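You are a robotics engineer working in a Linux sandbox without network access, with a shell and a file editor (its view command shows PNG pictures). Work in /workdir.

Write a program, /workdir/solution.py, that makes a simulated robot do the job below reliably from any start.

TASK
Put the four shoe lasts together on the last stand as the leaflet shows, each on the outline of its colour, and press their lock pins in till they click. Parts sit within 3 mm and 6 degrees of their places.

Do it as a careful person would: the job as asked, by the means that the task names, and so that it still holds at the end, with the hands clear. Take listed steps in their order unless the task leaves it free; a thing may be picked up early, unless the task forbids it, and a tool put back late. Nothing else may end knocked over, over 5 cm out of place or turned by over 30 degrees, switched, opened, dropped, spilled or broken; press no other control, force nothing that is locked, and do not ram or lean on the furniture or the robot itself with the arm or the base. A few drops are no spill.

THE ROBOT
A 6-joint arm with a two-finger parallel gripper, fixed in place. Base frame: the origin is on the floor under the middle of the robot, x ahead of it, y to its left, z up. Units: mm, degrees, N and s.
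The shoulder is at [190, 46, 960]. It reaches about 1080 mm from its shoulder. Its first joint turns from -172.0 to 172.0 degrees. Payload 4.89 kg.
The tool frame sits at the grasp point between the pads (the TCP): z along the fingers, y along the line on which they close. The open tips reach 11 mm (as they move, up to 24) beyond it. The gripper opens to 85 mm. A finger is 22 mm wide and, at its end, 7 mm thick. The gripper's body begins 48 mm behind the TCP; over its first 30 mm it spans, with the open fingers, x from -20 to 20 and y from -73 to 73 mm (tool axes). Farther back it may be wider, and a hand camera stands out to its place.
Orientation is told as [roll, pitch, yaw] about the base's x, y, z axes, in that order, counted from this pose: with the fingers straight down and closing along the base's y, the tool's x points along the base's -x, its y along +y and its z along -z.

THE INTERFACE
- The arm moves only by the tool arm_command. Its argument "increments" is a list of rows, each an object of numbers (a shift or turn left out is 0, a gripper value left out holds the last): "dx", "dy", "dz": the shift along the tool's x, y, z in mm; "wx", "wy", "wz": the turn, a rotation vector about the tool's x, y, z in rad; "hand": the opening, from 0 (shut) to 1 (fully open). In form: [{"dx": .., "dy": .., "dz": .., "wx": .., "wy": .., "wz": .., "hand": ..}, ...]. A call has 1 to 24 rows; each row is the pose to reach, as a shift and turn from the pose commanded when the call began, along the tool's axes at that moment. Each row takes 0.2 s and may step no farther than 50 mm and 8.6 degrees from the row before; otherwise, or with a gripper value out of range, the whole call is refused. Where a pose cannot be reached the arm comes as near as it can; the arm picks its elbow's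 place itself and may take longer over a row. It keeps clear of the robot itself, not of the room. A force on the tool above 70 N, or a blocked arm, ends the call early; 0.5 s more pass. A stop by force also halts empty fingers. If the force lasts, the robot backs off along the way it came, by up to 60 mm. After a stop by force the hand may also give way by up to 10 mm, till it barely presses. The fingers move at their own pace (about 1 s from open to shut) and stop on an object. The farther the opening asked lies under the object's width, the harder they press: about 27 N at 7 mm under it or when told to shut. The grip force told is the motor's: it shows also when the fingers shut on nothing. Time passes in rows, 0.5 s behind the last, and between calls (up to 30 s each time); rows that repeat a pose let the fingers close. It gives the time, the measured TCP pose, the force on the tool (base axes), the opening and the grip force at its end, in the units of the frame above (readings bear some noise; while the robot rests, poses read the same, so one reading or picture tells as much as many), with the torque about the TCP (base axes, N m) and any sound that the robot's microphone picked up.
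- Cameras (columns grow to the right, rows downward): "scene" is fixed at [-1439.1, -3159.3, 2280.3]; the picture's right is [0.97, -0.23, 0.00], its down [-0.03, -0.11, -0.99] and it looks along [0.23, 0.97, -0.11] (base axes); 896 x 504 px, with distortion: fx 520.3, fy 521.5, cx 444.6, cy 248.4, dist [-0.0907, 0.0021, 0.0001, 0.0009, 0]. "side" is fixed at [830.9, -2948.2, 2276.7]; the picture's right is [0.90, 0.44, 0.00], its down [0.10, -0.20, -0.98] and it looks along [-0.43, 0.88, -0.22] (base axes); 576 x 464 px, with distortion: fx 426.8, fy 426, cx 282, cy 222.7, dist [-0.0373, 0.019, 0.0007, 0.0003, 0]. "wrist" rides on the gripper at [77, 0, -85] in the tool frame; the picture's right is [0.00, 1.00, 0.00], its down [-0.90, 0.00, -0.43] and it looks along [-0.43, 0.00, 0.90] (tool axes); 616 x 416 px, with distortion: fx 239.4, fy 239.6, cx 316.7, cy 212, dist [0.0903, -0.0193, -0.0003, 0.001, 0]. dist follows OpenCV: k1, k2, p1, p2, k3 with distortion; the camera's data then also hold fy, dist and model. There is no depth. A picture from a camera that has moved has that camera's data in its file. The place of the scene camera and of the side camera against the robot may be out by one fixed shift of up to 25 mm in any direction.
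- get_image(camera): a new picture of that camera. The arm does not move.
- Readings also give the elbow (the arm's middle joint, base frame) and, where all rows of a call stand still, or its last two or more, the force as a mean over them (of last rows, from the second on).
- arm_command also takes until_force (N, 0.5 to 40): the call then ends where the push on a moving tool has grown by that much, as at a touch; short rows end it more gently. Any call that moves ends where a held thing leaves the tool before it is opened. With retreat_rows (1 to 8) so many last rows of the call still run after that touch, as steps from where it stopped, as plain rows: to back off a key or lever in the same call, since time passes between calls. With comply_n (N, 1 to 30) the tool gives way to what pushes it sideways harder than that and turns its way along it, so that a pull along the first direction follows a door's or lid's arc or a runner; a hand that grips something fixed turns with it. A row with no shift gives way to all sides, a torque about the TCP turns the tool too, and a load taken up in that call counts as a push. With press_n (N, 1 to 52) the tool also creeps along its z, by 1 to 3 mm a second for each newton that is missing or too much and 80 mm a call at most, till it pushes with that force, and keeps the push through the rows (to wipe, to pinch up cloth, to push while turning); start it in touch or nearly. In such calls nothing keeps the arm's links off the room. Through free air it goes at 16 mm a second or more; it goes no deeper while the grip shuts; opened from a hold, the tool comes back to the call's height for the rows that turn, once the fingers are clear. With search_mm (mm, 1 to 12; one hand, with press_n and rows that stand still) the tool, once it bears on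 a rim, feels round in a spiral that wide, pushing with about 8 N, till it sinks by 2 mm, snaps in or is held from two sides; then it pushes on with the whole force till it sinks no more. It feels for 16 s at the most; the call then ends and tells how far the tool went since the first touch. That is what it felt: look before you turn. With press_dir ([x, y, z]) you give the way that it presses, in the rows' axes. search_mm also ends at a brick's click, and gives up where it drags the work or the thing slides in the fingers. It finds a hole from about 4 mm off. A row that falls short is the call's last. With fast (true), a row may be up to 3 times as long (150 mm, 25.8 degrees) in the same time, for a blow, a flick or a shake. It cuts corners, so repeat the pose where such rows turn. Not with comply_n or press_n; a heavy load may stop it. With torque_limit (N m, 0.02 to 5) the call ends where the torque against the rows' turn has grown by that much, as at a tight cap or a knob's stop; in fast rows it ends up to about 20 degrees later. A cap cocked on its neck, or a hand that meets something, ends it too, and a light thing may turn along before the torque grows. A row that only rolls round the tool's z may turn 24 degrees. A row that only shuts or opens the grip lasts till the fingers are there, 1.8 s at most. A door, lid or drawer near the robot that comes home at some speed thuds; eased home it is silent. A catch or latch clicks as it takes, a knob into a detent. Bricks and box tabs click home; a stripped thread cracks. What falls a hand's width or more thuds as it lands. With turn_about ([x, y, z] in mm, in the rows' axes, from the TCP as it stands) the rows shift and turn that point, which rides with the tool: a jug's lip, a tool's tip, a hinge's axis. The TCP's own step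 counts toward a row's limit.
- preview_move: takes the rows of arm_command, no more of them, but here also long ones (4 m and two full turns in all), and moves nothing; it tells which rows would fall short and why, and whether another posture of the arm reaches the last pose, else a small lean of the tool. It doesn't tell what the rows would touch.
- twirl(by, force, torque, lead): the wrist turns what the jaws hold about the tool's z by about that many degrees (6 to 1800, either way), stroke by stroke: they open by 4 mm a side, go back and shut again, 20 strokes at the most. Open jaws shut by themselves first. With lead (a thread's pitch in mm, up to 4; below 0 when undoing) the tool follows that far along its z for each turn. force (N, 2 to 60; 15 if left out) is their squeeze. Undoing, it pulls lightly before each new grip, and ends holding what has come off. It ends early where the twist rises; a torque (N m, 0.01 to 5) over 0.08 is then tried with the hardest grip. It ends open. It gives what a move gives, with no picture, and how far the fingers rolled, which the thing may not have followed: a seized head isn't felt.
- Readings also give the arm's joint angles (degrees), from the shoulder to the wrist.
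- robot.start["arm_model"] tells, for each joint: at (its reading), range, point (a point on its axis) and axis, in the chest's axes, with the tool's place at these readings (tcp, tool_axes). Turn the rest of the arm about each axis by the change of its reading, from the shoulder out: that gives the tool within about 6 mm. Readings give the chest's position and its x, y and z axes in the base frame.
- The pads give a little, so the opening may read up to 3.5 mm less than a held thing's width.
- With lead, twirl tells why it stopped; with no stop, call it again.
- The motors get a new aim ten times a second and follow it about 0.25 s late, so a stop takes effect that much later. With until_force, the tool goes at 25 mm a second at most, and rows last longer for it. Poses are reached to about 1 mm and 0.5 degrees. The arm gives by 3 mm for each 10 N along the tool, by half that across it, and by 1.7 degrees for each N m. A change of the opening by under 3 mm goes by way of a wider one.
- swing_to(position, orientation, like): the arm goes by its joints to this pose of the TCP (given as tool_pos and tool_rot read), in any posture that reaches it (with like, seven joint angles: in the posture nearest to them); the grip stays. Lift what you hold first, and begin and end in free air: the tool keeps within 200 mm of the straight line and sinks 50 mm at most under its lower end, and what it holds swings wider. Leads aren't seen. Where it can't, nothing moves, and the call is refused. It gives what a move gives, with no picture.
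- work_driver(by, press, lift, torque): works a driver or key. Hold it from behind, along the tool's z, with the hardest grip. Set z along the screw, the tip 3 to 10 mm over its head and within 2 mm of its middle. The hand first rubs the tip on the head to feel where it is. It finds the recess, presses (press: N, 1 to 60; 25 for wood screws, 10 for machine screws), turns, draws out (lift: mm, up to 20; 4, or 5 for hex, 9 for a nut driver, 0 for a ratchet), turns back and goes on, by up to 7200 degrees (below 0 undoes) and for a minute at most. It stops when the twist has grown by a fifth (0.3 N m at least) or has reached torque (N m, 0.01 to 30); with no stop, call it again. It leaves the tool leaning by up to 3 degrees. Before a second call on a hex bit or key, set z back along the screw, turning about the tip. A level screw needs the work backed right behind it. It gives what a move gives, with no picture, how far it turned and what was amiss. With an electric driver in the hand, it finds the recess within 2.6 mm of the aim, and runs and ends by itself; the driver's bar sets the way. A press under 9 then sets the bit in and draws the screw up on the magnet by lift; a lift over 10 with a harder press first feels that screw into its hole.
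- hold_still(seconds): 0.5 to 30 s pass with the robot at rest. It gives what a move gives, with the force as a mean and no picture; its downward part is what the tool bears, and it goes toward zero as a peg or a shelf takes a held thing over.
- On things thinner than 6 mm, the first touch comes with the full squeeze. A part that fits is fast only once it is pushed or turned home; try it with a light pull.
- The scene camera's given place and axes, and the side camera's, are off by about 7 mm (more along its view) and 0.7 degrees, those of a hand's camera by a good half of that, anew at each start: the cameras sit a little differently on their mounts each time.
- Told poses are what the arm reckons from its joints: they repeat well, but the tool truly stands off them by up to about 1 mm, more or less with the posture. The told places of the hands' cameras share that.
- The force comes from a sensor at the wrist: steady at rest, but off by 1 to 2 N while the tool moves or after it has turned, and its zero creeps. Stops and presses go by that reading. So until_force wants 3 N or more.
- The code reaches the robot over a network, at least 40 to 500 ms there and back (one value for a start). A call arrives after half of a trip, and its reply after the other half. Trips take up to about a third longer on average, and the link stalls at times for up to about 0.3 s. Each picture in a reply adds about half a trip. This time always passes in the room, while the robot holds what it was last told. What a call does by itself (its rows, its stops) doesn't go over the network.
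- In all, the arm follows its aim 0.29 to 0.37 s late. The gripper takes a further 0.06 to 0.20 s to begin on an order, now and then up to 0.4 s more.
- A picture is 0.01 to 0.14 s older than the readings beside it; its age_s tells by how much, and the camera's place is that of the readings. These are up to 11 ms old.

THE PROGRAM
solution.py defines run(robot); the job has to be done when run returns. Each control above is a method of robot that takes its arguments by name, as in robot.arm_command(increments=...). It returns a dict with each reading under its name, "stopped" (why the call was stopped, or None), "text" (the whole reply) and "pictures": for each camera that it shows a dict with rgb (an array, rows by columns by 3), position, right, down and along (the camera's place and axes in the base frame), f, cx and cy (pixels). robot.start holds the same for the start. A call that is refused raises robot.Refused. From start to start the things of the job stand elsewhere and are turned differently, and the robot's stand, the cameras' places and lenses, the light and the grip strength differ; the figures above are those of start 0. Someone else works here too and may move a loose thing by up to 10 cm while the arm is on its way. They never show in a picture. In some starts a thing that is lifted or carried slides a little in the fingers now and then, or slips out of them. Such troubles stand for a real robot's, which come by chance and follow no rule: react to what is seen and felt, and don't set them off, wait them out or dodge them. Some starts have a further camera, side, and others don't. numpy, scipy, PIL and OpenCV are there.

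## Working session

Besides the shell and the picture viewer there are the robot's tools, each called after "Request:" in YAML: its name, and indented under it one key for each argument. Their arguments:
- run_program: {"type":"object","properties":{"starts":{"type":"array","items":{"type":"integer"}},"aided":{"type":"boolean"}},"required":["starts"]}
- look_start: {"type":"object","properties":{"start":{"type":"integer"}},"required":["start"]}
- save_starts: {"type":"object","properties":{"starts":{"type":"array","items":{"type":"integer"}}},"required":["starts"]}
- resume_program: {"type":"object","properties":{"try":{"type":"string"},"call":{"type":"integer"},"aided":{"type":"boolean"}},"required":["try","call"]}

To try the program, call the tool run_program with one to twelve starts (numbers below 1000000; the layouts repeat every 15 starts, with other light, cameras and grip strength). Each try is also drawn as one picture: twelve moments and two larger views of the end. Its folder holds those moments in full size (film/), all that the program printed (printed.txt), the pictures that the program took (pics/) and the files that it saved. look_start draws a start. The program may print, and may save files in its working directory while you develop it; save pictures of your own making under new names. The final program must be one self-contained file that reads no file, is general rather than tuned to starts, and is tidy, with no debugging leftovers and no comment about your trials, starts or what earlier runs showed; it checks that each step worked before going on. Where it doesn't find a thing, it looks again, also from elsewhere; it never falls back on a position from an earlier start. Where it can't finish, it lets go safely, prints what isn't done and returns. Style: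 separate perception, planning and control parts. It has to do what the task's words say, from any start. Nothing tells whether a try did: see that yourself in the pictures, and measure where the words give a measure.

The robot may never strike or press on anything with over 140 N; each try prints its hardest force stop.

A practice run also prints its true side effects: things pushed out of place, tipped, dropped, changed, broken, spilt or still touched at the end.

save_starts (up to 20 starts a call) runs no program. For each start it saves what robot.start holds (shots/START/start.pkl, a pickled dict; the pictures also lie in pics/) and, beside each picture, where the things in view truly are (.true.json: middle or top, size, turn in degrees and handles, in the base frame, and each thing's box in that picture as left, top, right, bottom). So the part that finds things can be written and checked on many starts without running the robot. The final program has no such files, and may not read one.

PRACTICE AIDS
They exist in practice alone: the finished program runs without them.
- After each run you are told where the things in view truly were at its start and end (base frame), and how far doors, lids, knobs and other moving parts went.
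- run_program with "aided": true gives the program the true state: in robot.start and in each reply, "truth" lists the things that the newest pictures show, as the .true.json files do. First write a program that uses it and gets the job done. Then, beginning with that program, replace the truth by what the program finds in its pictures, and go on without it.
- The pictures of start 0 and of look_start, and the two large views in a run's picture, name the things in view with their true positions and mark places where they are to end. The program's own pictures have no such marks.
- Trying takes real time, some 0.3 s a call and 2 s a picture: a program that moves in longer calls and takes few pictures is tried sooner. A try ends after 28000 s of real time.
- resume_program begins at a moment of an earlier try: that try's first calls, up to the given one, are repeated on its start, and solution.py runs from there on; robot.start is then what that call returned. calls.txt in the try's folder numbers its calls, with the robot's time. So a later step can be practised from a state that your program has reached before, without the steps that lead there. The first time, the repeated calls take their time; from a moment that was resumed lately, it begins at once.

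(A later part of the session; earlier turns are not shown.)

View /workdir/m.png

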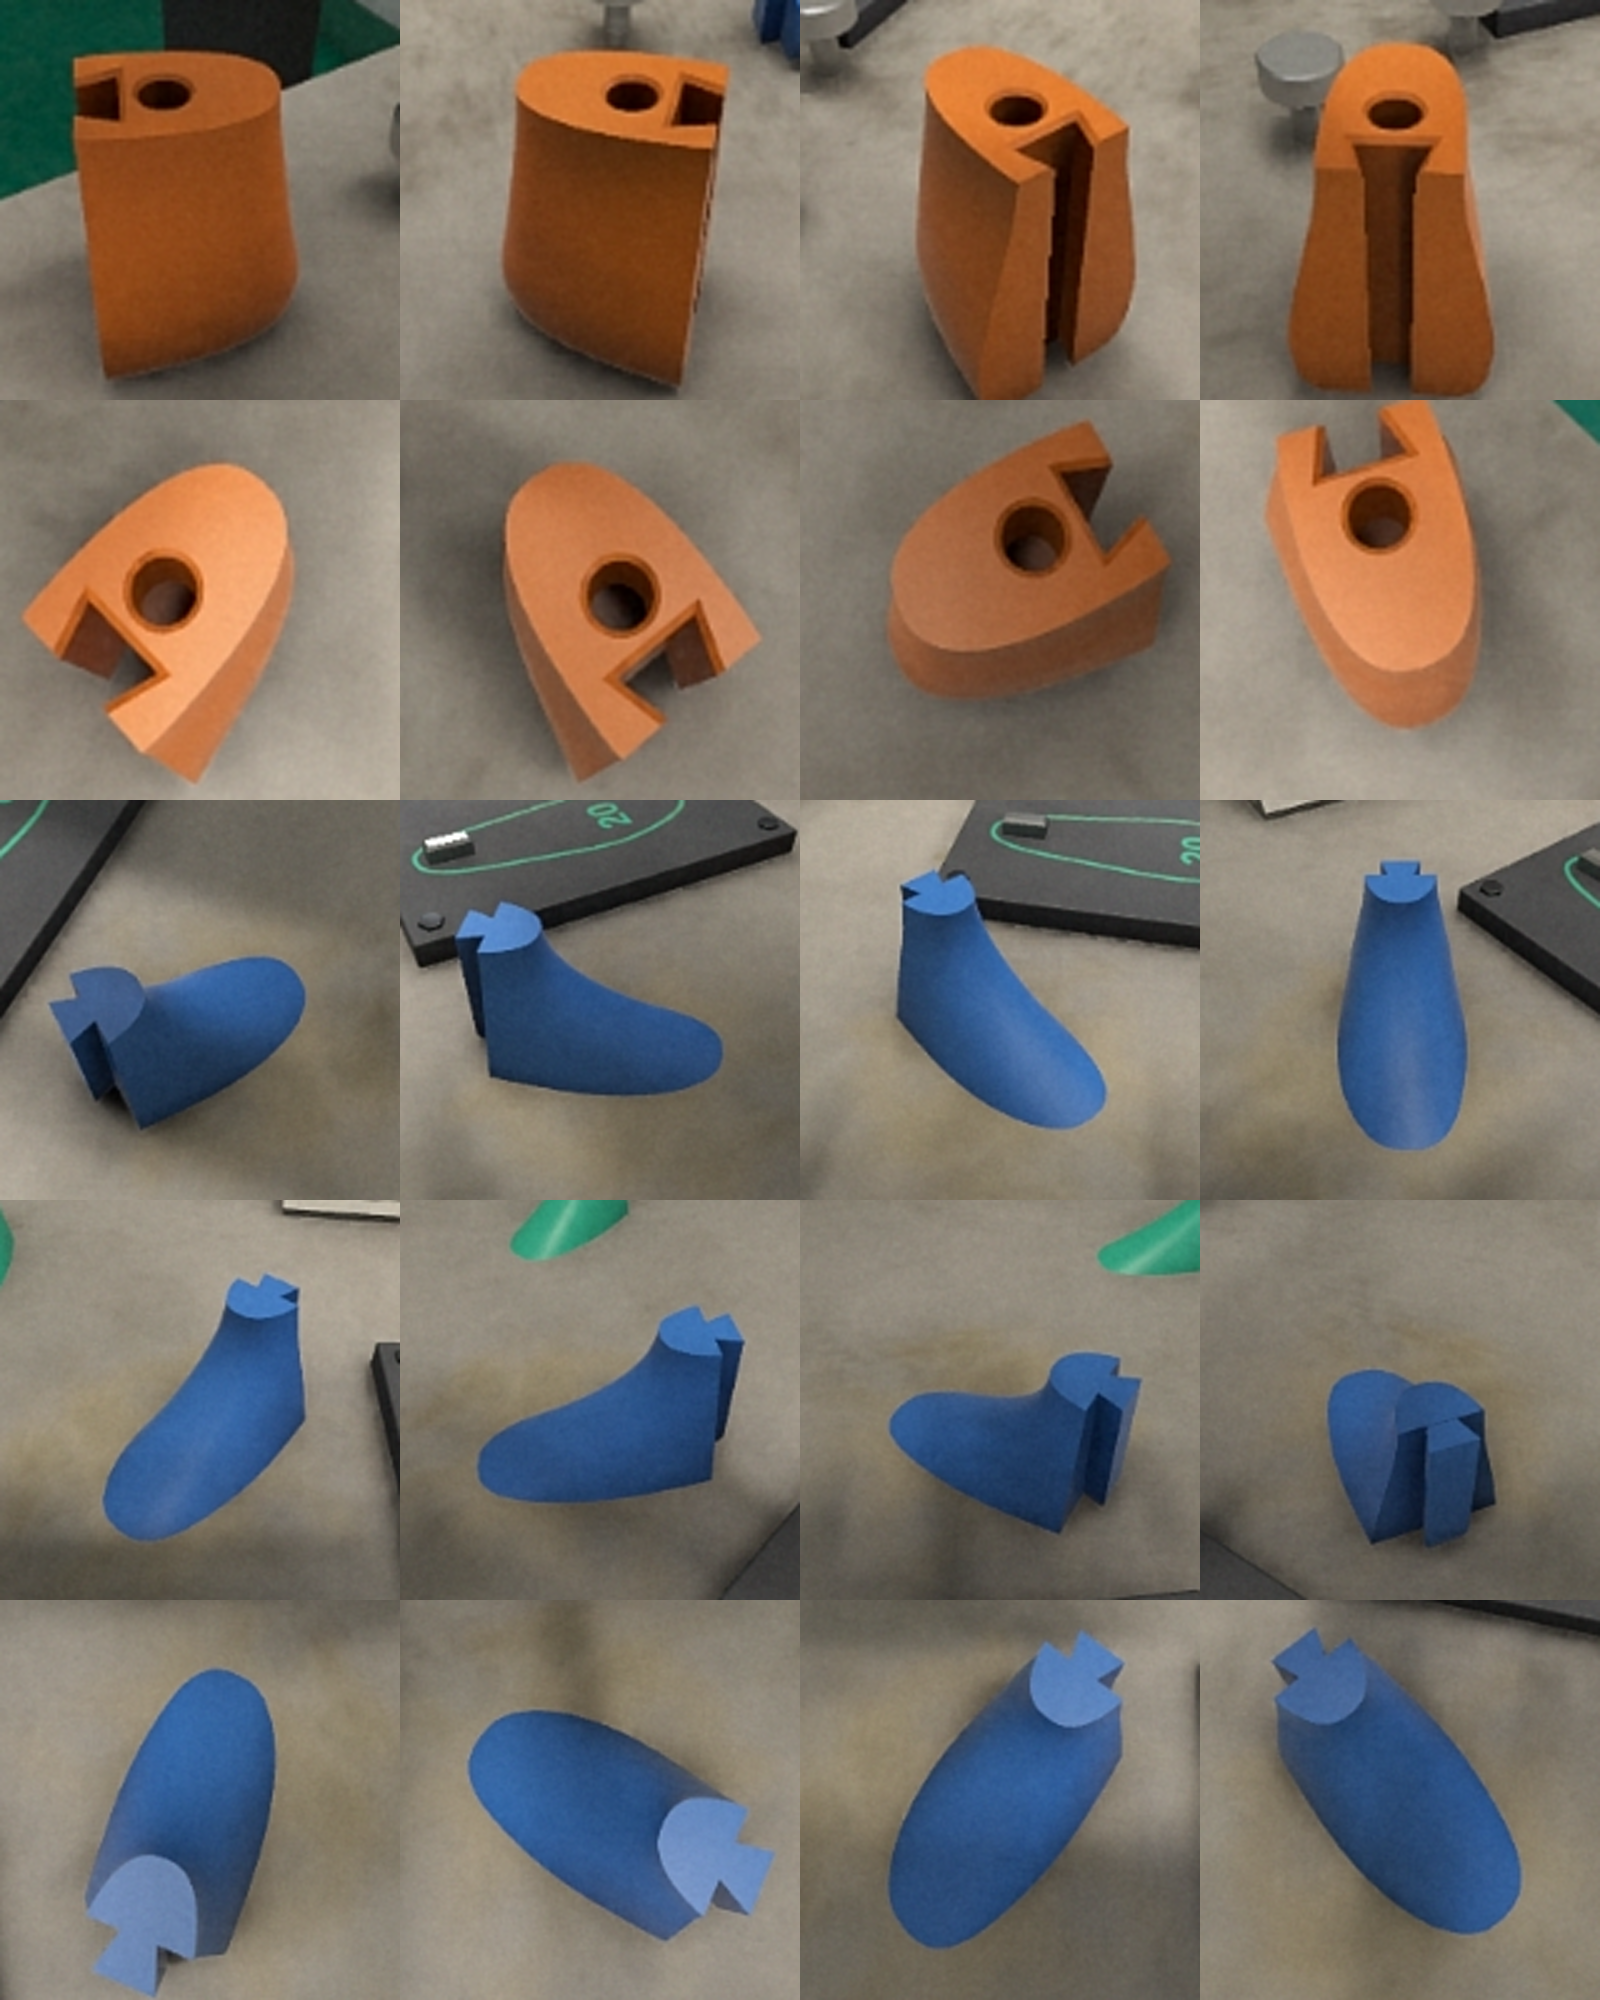

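View /workdir/m2.png

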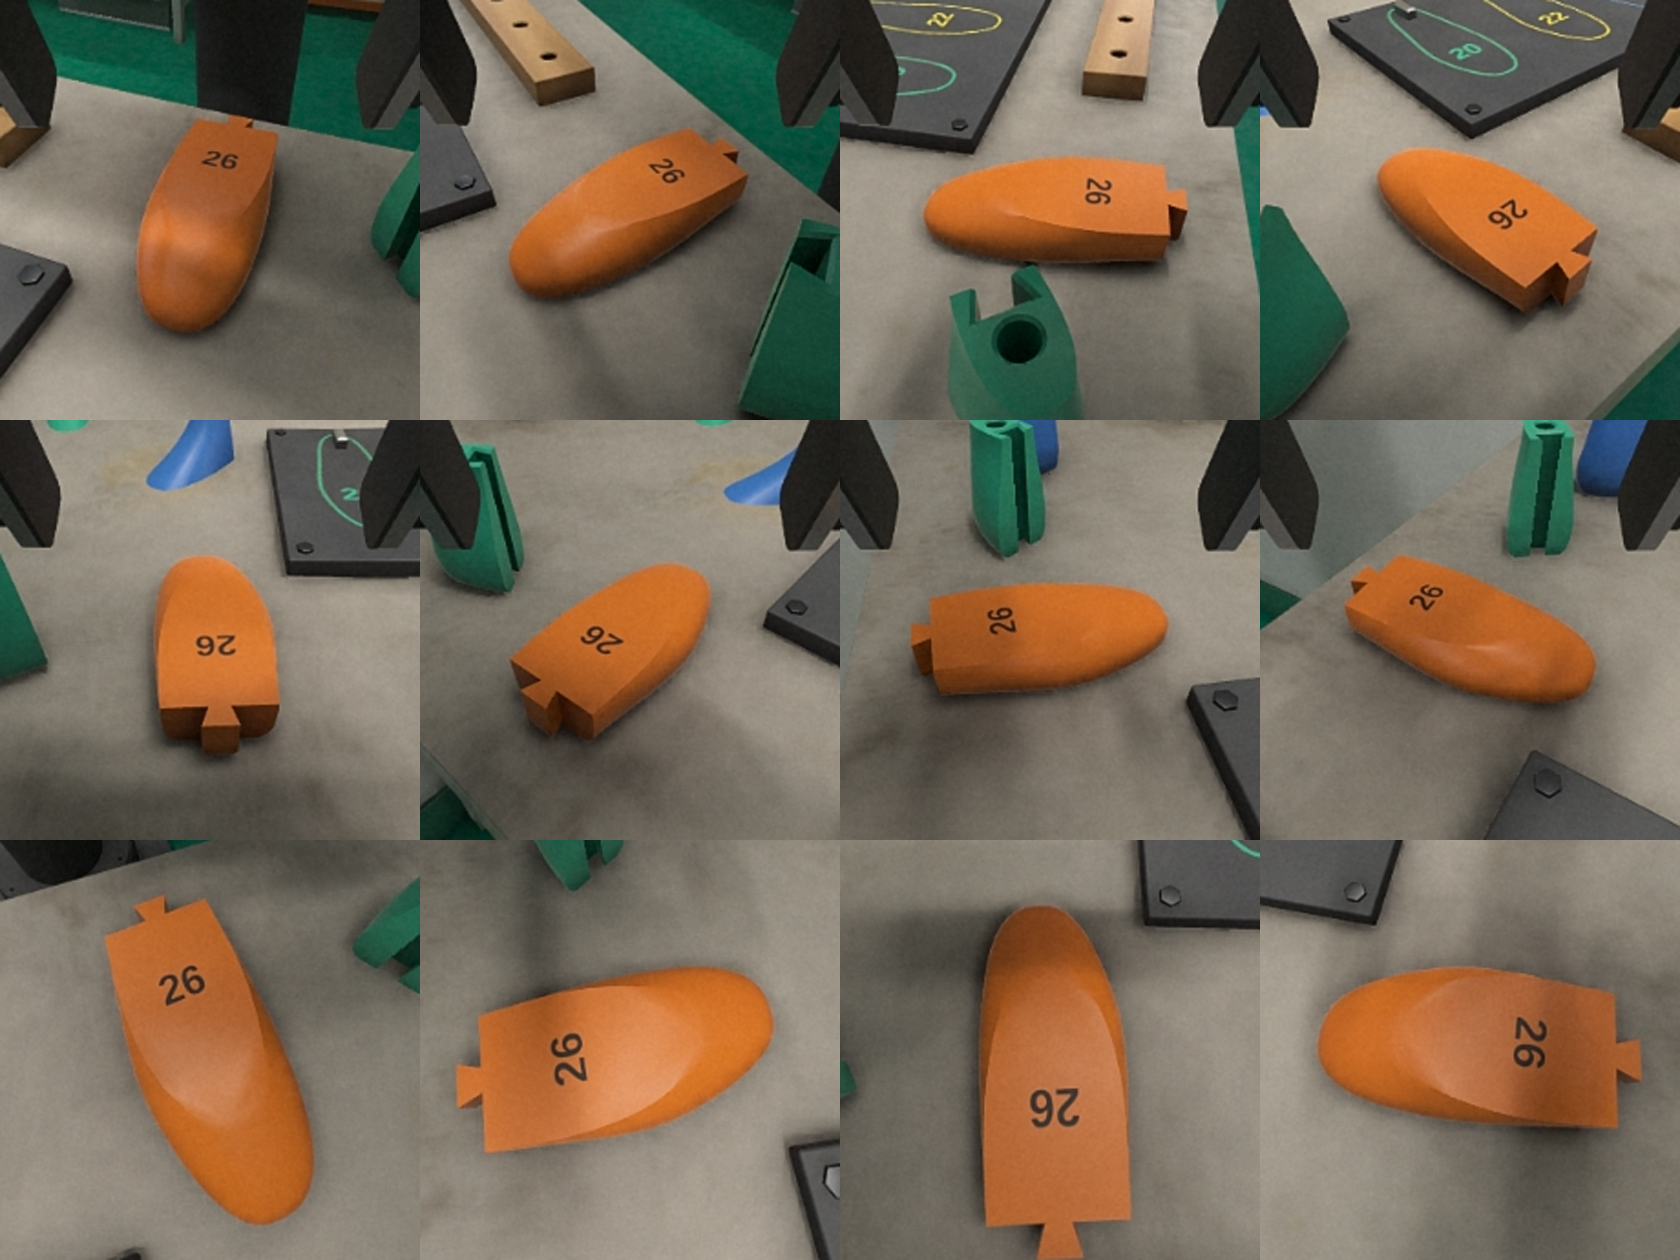

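```bash
cd /workdir; cat > dev/vis.py <<'EOF'
import sys,pickle,cv2,numpy as np,glob
from scipy.spatial.transform import Rotation as Rot
from scipy.optimize import least_squares
from scipy import ndimage as ndi
class Cam:
    def __init__(s,c,he=np.zeros(6)):
        s.c=c; s.rgb=c['rgb']
        M=np.array([c['right'],c['down'],c['along']]).T; U,_,V=np.linalg.svd(M); s.M0=U@V; s.p0=np.array(c['position'],float)
        s.set(he); s.K=np.array([[c['f'],0,c['cx']],[0,c['fy'],c['cy']],[0,0,1]]); s.d=np.array(c['dist'])
    def set(s,he):
        s.p=s.p0+s.M0@he[:3]; s.M=s.M0@Rot.from_rotvec(np.radians(he[3:6])).as_matrix(); s.off=np.zeros(2); s.sc=1
        if len(he)>6: s.off=he[6:8]; s.sc=1+he[8]/100
        return s
    def proj(s,P):
        q=(P-s.p)@s.M; x=q[...,0]/q[...,2]; y=q[...,1]/q[...,2]; r=np.minimum(x*x+y*y,4); k1,k2,p1,p2,_=s.d
        g=1+k1*r+k2*r*r
        return np.stack([s.sc*s.K[0,0]*(x*g+2*p1*x*y+p2*(r+2*x*x))+s.K[0,2], s.sc*s.K[1,1]*(y*g+p1*(r+2*y*y)+2*p2*x*y)+s.K[1,2]],-1)+s.off
    def rays(s,uv):
        uv=(np.asarray(uv,float)-s.off-s.K[:2,2])/s.sc+s.K[:2,2]
        n=cv2.undistortPointsIter(uv.reshape(-1,1,2),s.K,s.d,None,None,(3,30,1e-9))[:,0]
        return np.c_[n,np.ones(len(n))]@s.M.T
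    def plane(s,uv,z):
        r=s.rays(uv); return s.p+r*((z-s.p[2])/r[:,2])[:,None]
    def rect(s,o,ex,ey,xs,ys):
        P=np.array(o,float)+xs[None,:,None]*np.array(ex)+ys[:,None,None]*np.array(ey)
        uv=s.proj(P).astype(np.float32); return cv2.remap(s.rgb,uv[...,0],uv[...,1],cv2.INTER_CUBIC)
def load(f,he=np.zeros(6)):
    r=pickle.load(open(f,'rb')); c=Cam(r['pictures']['wrist'],he); c.r=r; c.name=f; return c
def grid(ims,cols,name='/workdir/m.png'):
    ims=list(ims)
    while len(ims)%cols: ims.append(ims[0]*0)
    cv2.imwrite(name,np.vstack([np.hstack(ims[i:i+cols]) for i in range(0,len(ims),cols)])[:,:,::-1])
EOF
cat > dev/c1.py <<'EOF'
from vis import *
cs=[load(f) for f in sorted(glob.glob('/workdir/runs/004_start12/stand*.pkl'))]
grid([c.rect([680,-80,750],[0,-1,0],[-1,0,0],np.arange(-220,220,.75),np.arange(-140,140,.75)) for c in cs],3)
EOF
cd dev; python c1.py
```

```text
(no output)
```

View /workdir/m.png

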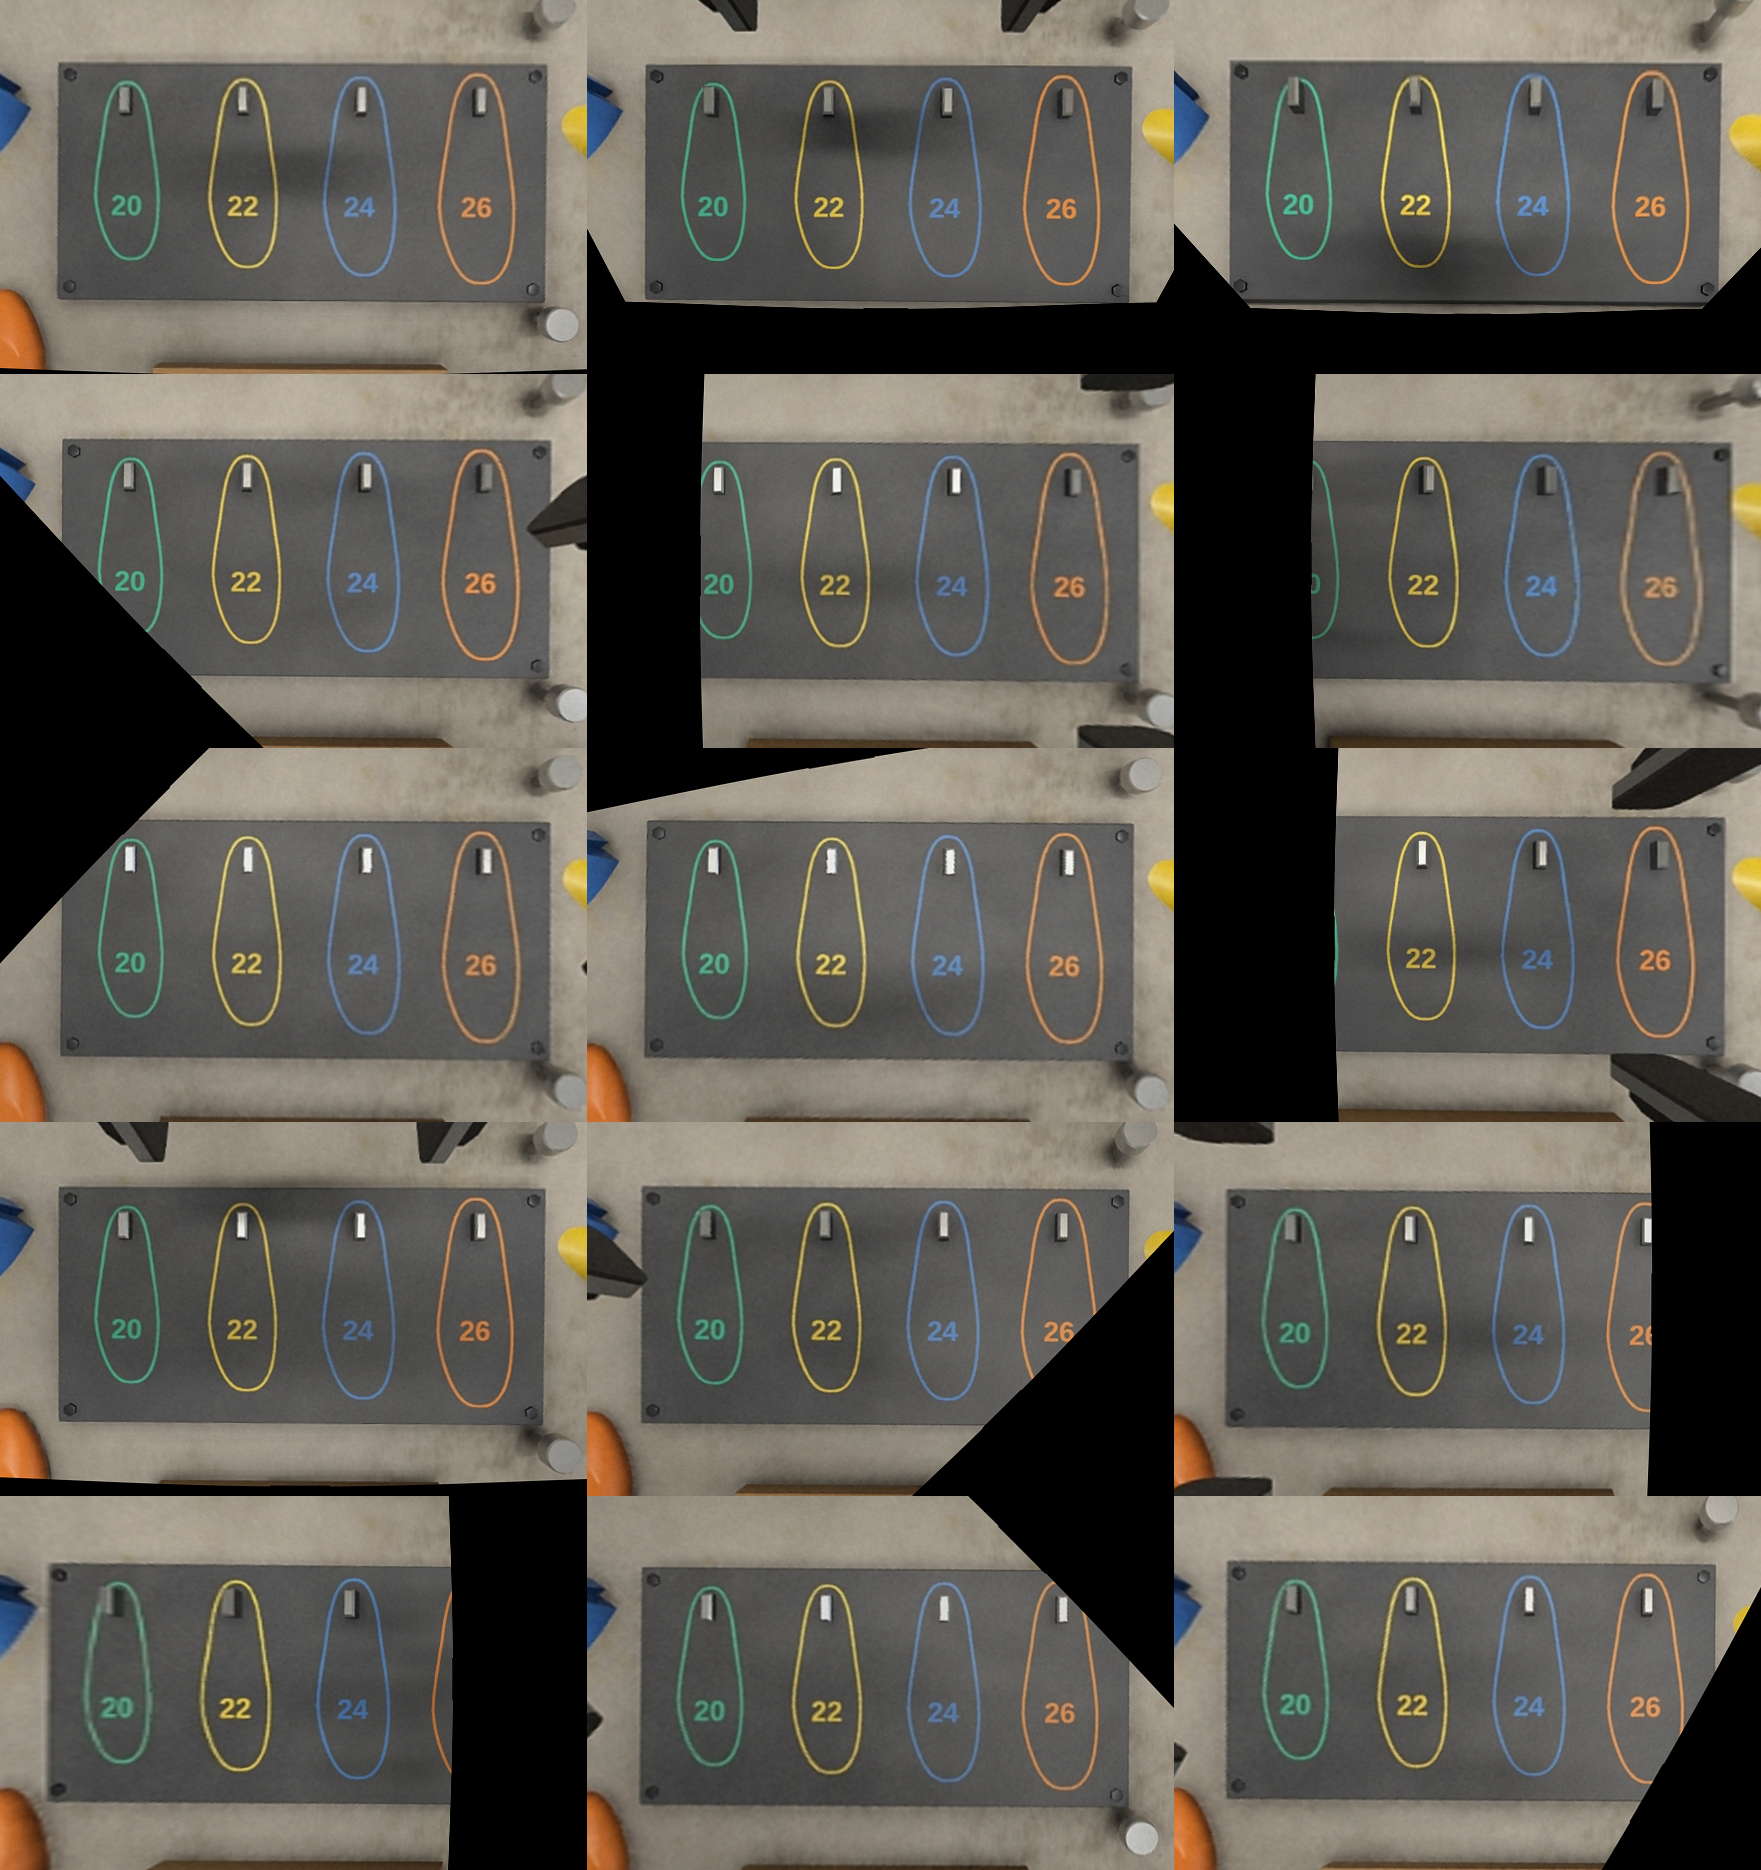

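```bash
cd /workdir/dev; cat > c2.py <<'EOF'
from vis import *
np.set_printoptions(precision=3,suppress=True,linewidth=170)
cs=[load(f) for f in sorted(glob.glob('/workdir/runs/004_start12/stand*.pkl'))+['/workdir/runs/003_start12/v00%d.pkl'%k for k in (0,7,8)]]
def ridges(rgb,s=1.3):
    f=rgb.astype(np.float32); g=f.mean(2); ch=f.max(2)-f.min(2)
    D=lambda a,b: ndi.gaussian_filter(g,s,order=(b,a))
    gx,gy,xx,xy,yy=D(1,0),D(0,1),D(2,0),D(1,1),D(0,2)
    lam=(xx+yy)/2-np.hypot((xx-yy)/2,xy); th=0.5*np.arctan2(2*xy,xx-yy)+np.pi/2
    nx,ny=np.cos(th),np.sin(th); t=-(gx*nx+gy*ny)/np.minimum(lam,-1e-3)
    ok=(lam<-3)&(abs(t*nx)<=.5)&(abs(t*ny)<=.5)&(ch>25)
    v,u=np.nonzero(ok); return np.c_[u+(t*nx)[ok],v+(t*ny)[ok]]
cen=np.array([[692,44],[690,-43],[688,-130],[686,-218]],float); ax=np.array([[67,23],[71,25],[75,26],[79,28]],float)
NH=10
def basis(th): return np.c_[np.ones(len(th)),np.cos(np.outer(th,np.arange(1,NH+1))),np.sin(np.outer(th,np.arange(1,NH+1)))]
pts=[]
for c in cs:
    uv=ridges(c.rgb); P=c.plane(uv,750)[:,:2]
    rr=np.linalg.norm((P[:,None]-cen)/ax,axis=2); k=rr.argmin(1); r=rr.min(1)
    num=(abs(P[:,0]-665)<13)&(abs(P[:,1]-cen[k,1])<16)
    ok=(r>.62)&(r<1.35)&~num&(np.linalg.norm(np.c_[P,np.full(len(P),750)]-c.p,axis=1)>110)
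    pts.append((uv[ok],k[ok]))
K=np.concatenate([p[1] for p in pts]); V=np.concatenate([np.full(len(p[1]),i) for i,p in enumerate(pts)]); W=np.ones(len(K))
def res(x,ret=False):
    P=np.vstack([c.set(x[1:]).plane(p[0],x[0])[:,:2] for c,p in zip(cs,pts)]); out=np.zeros(len(P)); co=[];N=np.zeros_like(P)
    for k in range(4):
        m=K==k; q=(P[m]-cen[k])/ax[k]; th=np.arctan2(q[:,1],q[:,0]); r=np.hypot(*q.T); B=basis(th)
        a=np.linalg.lstsq(B*W[m,None],r*W[m],rcond=None)[0]; co.append(a)
        cur=lambda t:(basis(t)@a)[:,None]*np.c_[np.cos(t),np.sin(t)]*ax[k]+cen[k]
        T=cur(th+1e-3)-cur(th); T/=np.linalg.norm(T,axis=1)[:,None]; N[m]=np.c_[T[:,1],-T[:,0]]
        out[m]=((P[m]-cur(th))*N[m]).sum(1)
    return (out,co,P,N) if ret else out*W
for n in (10,7):
    x=np.r_[750,np.zeros(n-1)]
    for s in (4,2,1,.6,.5,.5):
        W=1/np.sqrt(1+(res(x,1)[0]/s)**2)**2
        x=least_squares(res,x,diff_step=None,x_scale=1).x
    o,co,P,N=res(x,1); print(x,np.median(abs(o)))
    for i in range(len(cs)):
        m=(V==i)&(abs(o)<1.5); d=np.linalg.lstsq(N[m],o[m],rcond=None)[0]; print(i,m.sum(),d,np.std(o[m]-N[m]@d).round(2))
t=np.linspace(0,2*np.pi,721)[:-1]; curves=[]
for k in range(4):
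    C=(basis(t)@co[k])[:,None]*np.c_[np.cos(t),np.sin(t)]*ax[k]+cen[k]; curves.append(C)
    print(C.min(0),C.max(0),np.ptp(C,axis=0),C[C[:,0].argmax()],C[C[:,0].argmin()])
pickle.dump((x,curves),open('cal12.pkl','wb'))
for c in cs: c.set(x[1:])
xs=np.arange(-200,200,.22);ys=np.arange(-100,100,.22)
A=np.array([c.rect([680,-86,x[0]],[0,-1,0],[-1,0,0],xs,ys) for c in cs[:15]]).astype(np.float32); A[A.sum(-1)==0]=np.nan
grid([np.nanmedian(A,0).astype(np.uint8)],1)
EOF
time python c2.py
```

```text
[752.314  -2.493   0.312  -4.936   0.517   0.258  -0.139  -0.879  -0.444  -0.217] 0.12350983401318372
0 966 [ 0.078 -0.034] 0.11
1 1597 [-0.124  0.134] 0.11
2 1449 [-0.073 -0.091] 0.15
3 1237 [-0.169 -0.263] 0.1
4 964 [ 0.064 -0.114] 0.13
5 948 [-0.093  0.118] 0.24
6 1091 [-0.066  0.004] 0.16
7 1023 [0.245 0.069] 0.11
8 1050 [-0.075  0.124] 0.15
9 1250 [0.061 0.167] 0.1
10 1205 [ 0.154 -0.138] 0.11
11 929 [-0.008  0.08 ] 0.13
12 898 [-0.04   0.104] 0.28
13 1088 [-0.066 -0.37 ] 0.17
14 985 [-0.175  0.063] 0.12
15 893 [ 0.072 -0.088] 0.1
16 1995 [-0.003  0.016] 0.15
17 1584 [0.188 0.013] 0.13
[752.253  -2.356   0.227  -4.804   0.437   0.462  -0.289] 0.1374703862855043
0 965 [ 0.123 -0.083] 0.12
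1 1597 [-0.093  0.208] 0.13
2 1449 [-0.042 -0.107] 0.16
3 1237 [-0.125 -0.274] 0.12
4 964 [ 0.053 -0.132] 0.13
5 948 [-0.108  0.13 ] 0.21
6 1091 [-0.123  0.005] 0.14
7 1023 [0.176 0.072] 0.12
8 1050 [-0.053  0.123] 0.16
9 1250 [0.061 0.249] 0.11
10 1205 [ 0.149 -0.148] 0.12
11 929 [0.018 0.058] 0.14
12 899 [-0.008  0.079] 0.27
13 1088 [-0.101 -0.38 ] 0.15
14 985 [-0.182  0.092] 0.14
15 893 [ 0.024 -0.144] 0.12
16 1995 [ 0.012 -0.012] 0.14
17 1584 [0.099 0.05 ] 0.13
[620.698  22.238] [753.735  69.412] [133.036  47.174] [753.735  45.111] [620.698  42.074]
[615.207 -67.082] [756.256 -16.992] [141.049  50.09 ] [756.256 -41.981] [615.207 -45.304]
[ 609.801 -156.384] [ 758.707 -103.611] [148.906  52.773] [ 758.707 -129.786] [ 609.801 -133.089]
[ 604.325 -245.877] [ 761.157 -190.073] [156.832  55.804] [ 761.157 -217.535] [ 604.325 -221.043]
real	0m25.518s
user	0m43.486s
sys	0m1.605s
```

View /workdir/m.png

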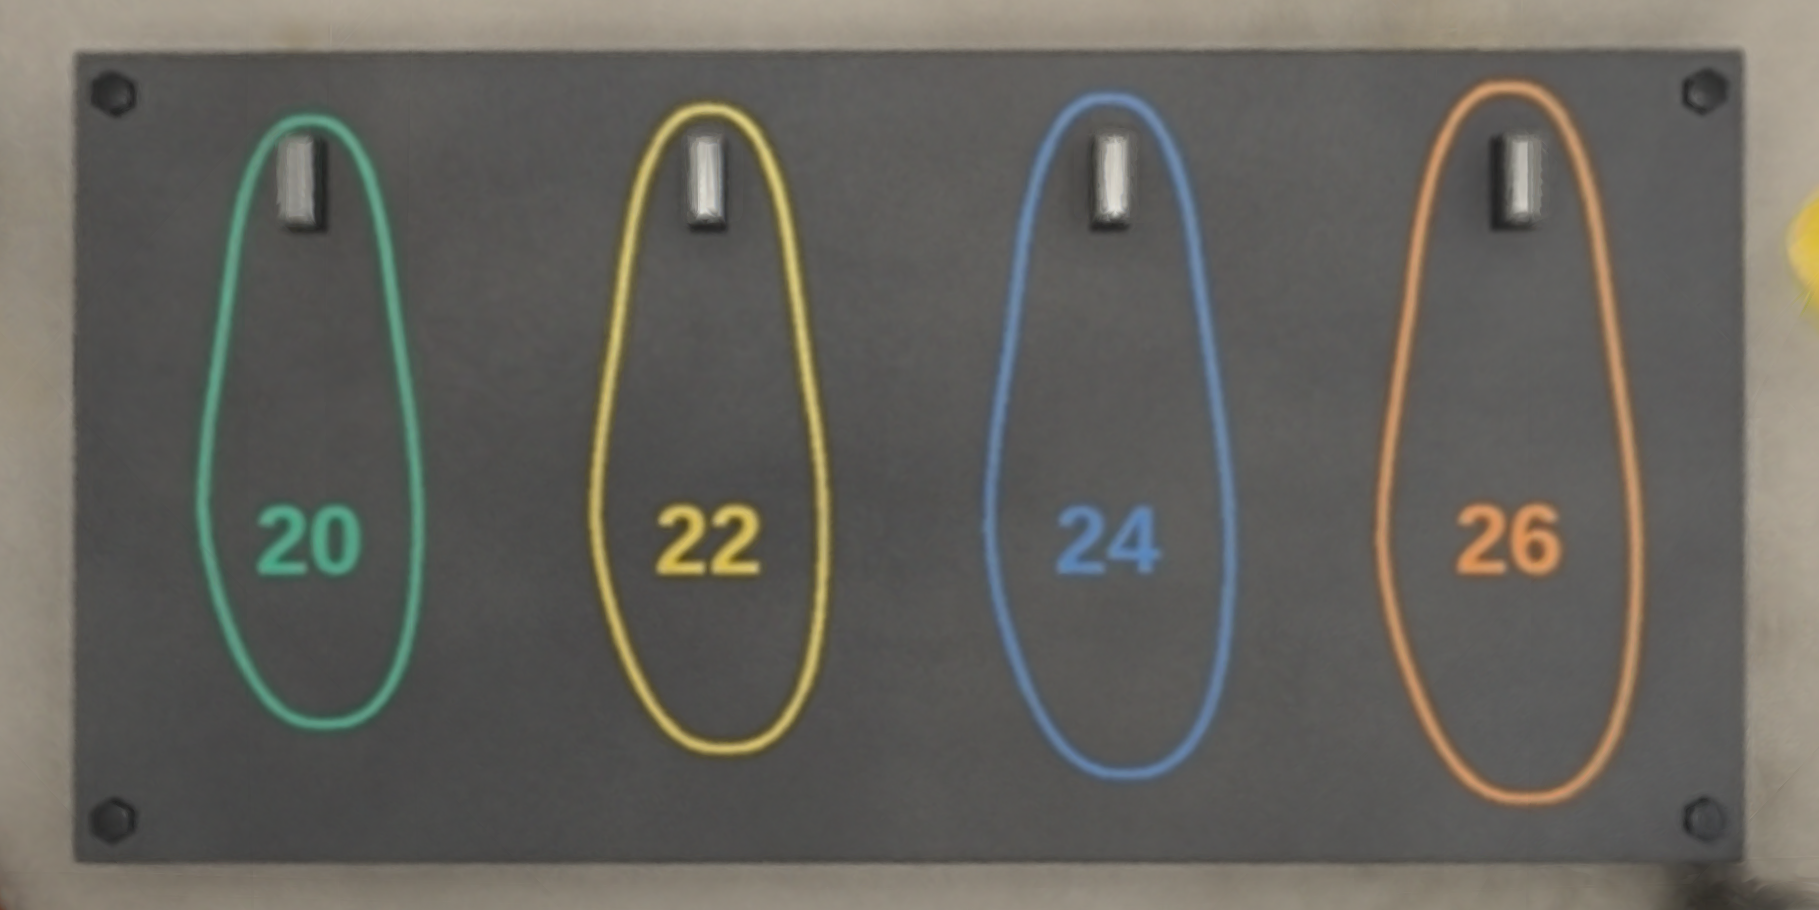

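```bash
cd /workdir/dev; cat > c3.py <<'EOF'
exec(open('c2.py').read().split("K=np.concatenate")[0])
from scipy.spatial import cKDTree
x0,curves=pickle.load(open('cal12.pkl','rb'))
# keep inliers
T=cKDTree(np.vstack(curves)); 
for i,c in enumerate(cs):
    d=T.query(c.set(x0[1:]).plane(pts[i][0],x0[0])[:,:2])[0]; ok=d<1.0; pts[i]=(pts[i][0][ok][::2],pts[i][1][ok][::2])
K=np.concatenate([p[1] for p in pts]); V=np.concatenate([np.full(len(p[1]),i) for i,p in enumerate(pts)])
def res(x,ret=False,free=False):
    z,sx,sy,yaw,sp,dl,off=x[0],*x[10:16]
    Ps=[]
    for i,(c,p) in enumerate(zip(cs,pts)):
        he=x[1:10].copy()
        if free: he[:6]+=x[18+6*i:24+6*i]
        c.d=np.array(c.c['dist'])+np.r_[x[16:18]/100,0,0,0]
        Ps.append(c.set(he).plane(p[0],z)[:,:2])
    P=np.vstack(Ps)-[sx,sy]; a=np.radians(yaw); P=P@np.array([[np.cos(a),-np.sin(a)],[np.sin(a),np.cos(a)]])
    P[:,1]-=(K-1.5)*sp; s=(150+(K-2)*dl)/150; q=(P/s[:,None]-[30,0])/[75,26]
    th=np.arctan2(q[:,1],q[:,0]); r=np.hypot(*q.T); B=basis(th)
    w=s/np.hypot(np.cos(th)/75,np.sin(th)/26)
    a=np.linalg.lstsq(B*w[:,None],r*w,rcond=None)[0]; o=(r-B@a)*w
    if ret: return o,a
    return np.r_[o,x[15],x[18:]*np.tile([.6,.6,.6,5,5,5],len(cs)) if free else [],x[16:18]*(0.01 if free else 100)]
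x=np.r_[x0,0,0,0,713,-86,180,87.6,8,0,0,0]
x=least_squares(res,x,loss='soft_l1',f_scale=.3).x; print(x,np.std(res(x)))
x2=least_squares(lambda x:res(x,free=True),np.r_[x,np.zeros(6*len(cs))],max_nfev=8).x; print(x2[:18],np.std(res(x2,free=True))); print(x2[18:].reshape(-1,6))
o,a=res(x2,True,True); t=np.linspace(0,2*np.pi,721)[:-1]; C=(basis(t)@a)[:,None]*np.c_[np.cos(t),np.sin(t)]*[75,26]+[30,0]; print(C.min(0),C.max(0),C[360]); print(a)
pickle.dump((x2,C),open('cal12b.pkl','wb'))
EOF
time python c3.py
```

```text
[752.298  -2.577   0.274  -4.906   0.501   0.312  -0.134  -0.682  -0.377  -0.172 713.978 -85.418 179.877  88.094   8.02    0.     -0.001  -0.   ] 0.2037471025343804
[752.489  -1.962  -0.339  -3.762   0.394   0.341  -0.215  -0.306  -0.153   0.083 719.719 -80.527 180.15   87.181   7.942   0.     -0.039   0.006] 0.10448888982926208
[[ 0.1   -0.162  0.228  0.009  0.035  0.039]
 [-0.155  0.257 -0.352 -0.016  0.049  0.011]
 [ 0.238  0.032  0.081 -0.05   0.009  0.032]
 [ 0.246 -0.09   0.028  0.061  0.041  0.032]
 [ 0.008 -0.211 -0.041  0.082 -0.016 -0.02 ]
 [ 0.009  0.089  0.288  0.073 -0.003  0.016]
 [ 0.144 -0.072  0.341  0.111 -0.056 -0.043]
 [ 0.138 -0.065  0.108  0.035 -0.098 -0.062]
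 [-0.177  0.348 -0.221  0.131  0.031 -0.015]
 [-0.267 -0.059 -0.123 -0.017  0.061  0.027]
 [ 0.194 -0.027  0.022 -0.066  0.018  0.004]
 [-0.133 -0.174  0.075 -0.079 -0.033 -0.015]
 [-0.111  0.016 -0.044 -0.088 -0.041 -0.039]
 [-0.314 -0.098  0.162 -0.055 -0.094 -0.056]
 [-0.234 -0.058  0.287 -0.06  -0.006 -0.004]
 [ 0.161 -0.204  0.348 -0.011  0.049  0.032]
 [ 0.156  0.163 -0.474 -0.033  0.013  0.028]
 [-0.002  0.315 -0.712 -0.027  0.04   0.032]]
[-38.371 -21.321] [109.5    31.253] [-37.337   0.   ]
[ 0.975  0.12   0.016 -0.067 -0.032  0.016  0.008  0.001 -0.    -0.     0.001  0.213  0.016  0.015 -0.004 -0.016 -0.    -0.005 -0.001  0.002  0.002]
real	0m18.071s
user	0m34.562s
sys	0m0.405s
```

```bash
cd /workdir/dev; cat > s1.py <<'EOF'
from vis import *
he=np.array([-2.577,0.274,-4.906,0.501,0.312,-0.134,-0.682,-0.377,-0.172])
def mask(rgb,h0):
    h=cv2.cvtColor(rgb,cv2.COLOR_RGB2HSV).astype(int); return (abs(h[...,0]-h0)<9)&(h[...,1]>75)
def frame(c,yaw,back):
    R=Rot.from_euler('z',yaw,degrees=True).as_matrix(); return np.array([c[0],c[1],740.])+R@[back,0,0],R
ims=[]
def tile(img,lab,x0,y0,res):
    img=np.ascontiguousarray(img); 
    for v in range(-200,200,10):
        u=int(round((v-x0)/res)); cv2.line(img,(u,0),(u,8),(255,255,255)); cv2.putText(img,str(v),(u-8,20),0,.35,(255,255,255))
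        w=int(round((v-y0)/res)); cv2.line(img,(0,w),(8,w),(255,255,255)); cv2.putText(img,str(v),(10,w+4),0,.35,(255,255,255))
        for v2 in range(-200,200,10): cv2.circle(img,(u,int(round((v2-y0)/res))),1,(255,255,255),-1)
    cv2.putText(img,lab,(40,40),0,.5,(255,255,255)); return img
for pre,c,yaw,back,z,x0,ks in [('oh',[510,-372],-116,23.6,68,-52,[9,10,11,12,13]),('bh',[542,322],40,22.4,68,-52,[9,10,11,12,13]),('bi',[725,163],143,-32,46,-25,[9,10,11,12,13]),('oi',[715,-518],44,-34,46,-25,[9,10,11,12,13]),('of',[538,141],4,-50.7,22,-25,[9,10,11,12,13])]:
    o,R=frame(c,yaw,back); cs=[load(f'/workdir/runs/004_start12/{pre}{k:02d}.pkl',he) for k in ks]
    A=np.mean([c.rect(o+[0,0,z],R[:,0],R[:,1],x0+np.arange(600)*.1,-30+np.arange(600)*.1) for c in cs],0).astype(np.uint8)
    ims.append(tile(A,pre,x0,-30,.1))
for pre,c,yaw,back,x,k in [('oh',[510,-372],-116,23.6,0,7),('bi',[725,163],143,-32,-9,7),('bi',[725,163],143,-32,0,8),('of',[538,141],4,-50.7,-9,4)]:
    o,R=frame(c,yaw,back); c=load(f'/workdir/runs/004_start12/{pre}{k:02d}.pkl',he)
    ims.append(tile(c.rect(o+R[:,0]*x,R[:,1],[0,0,-1],-39+np.arange(600)*.13,-73+np.arange(600)*.13),pre,-39,-73,.13))
grid(ims,3)
EOF
python s1.py
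```

```text
(no output)
```

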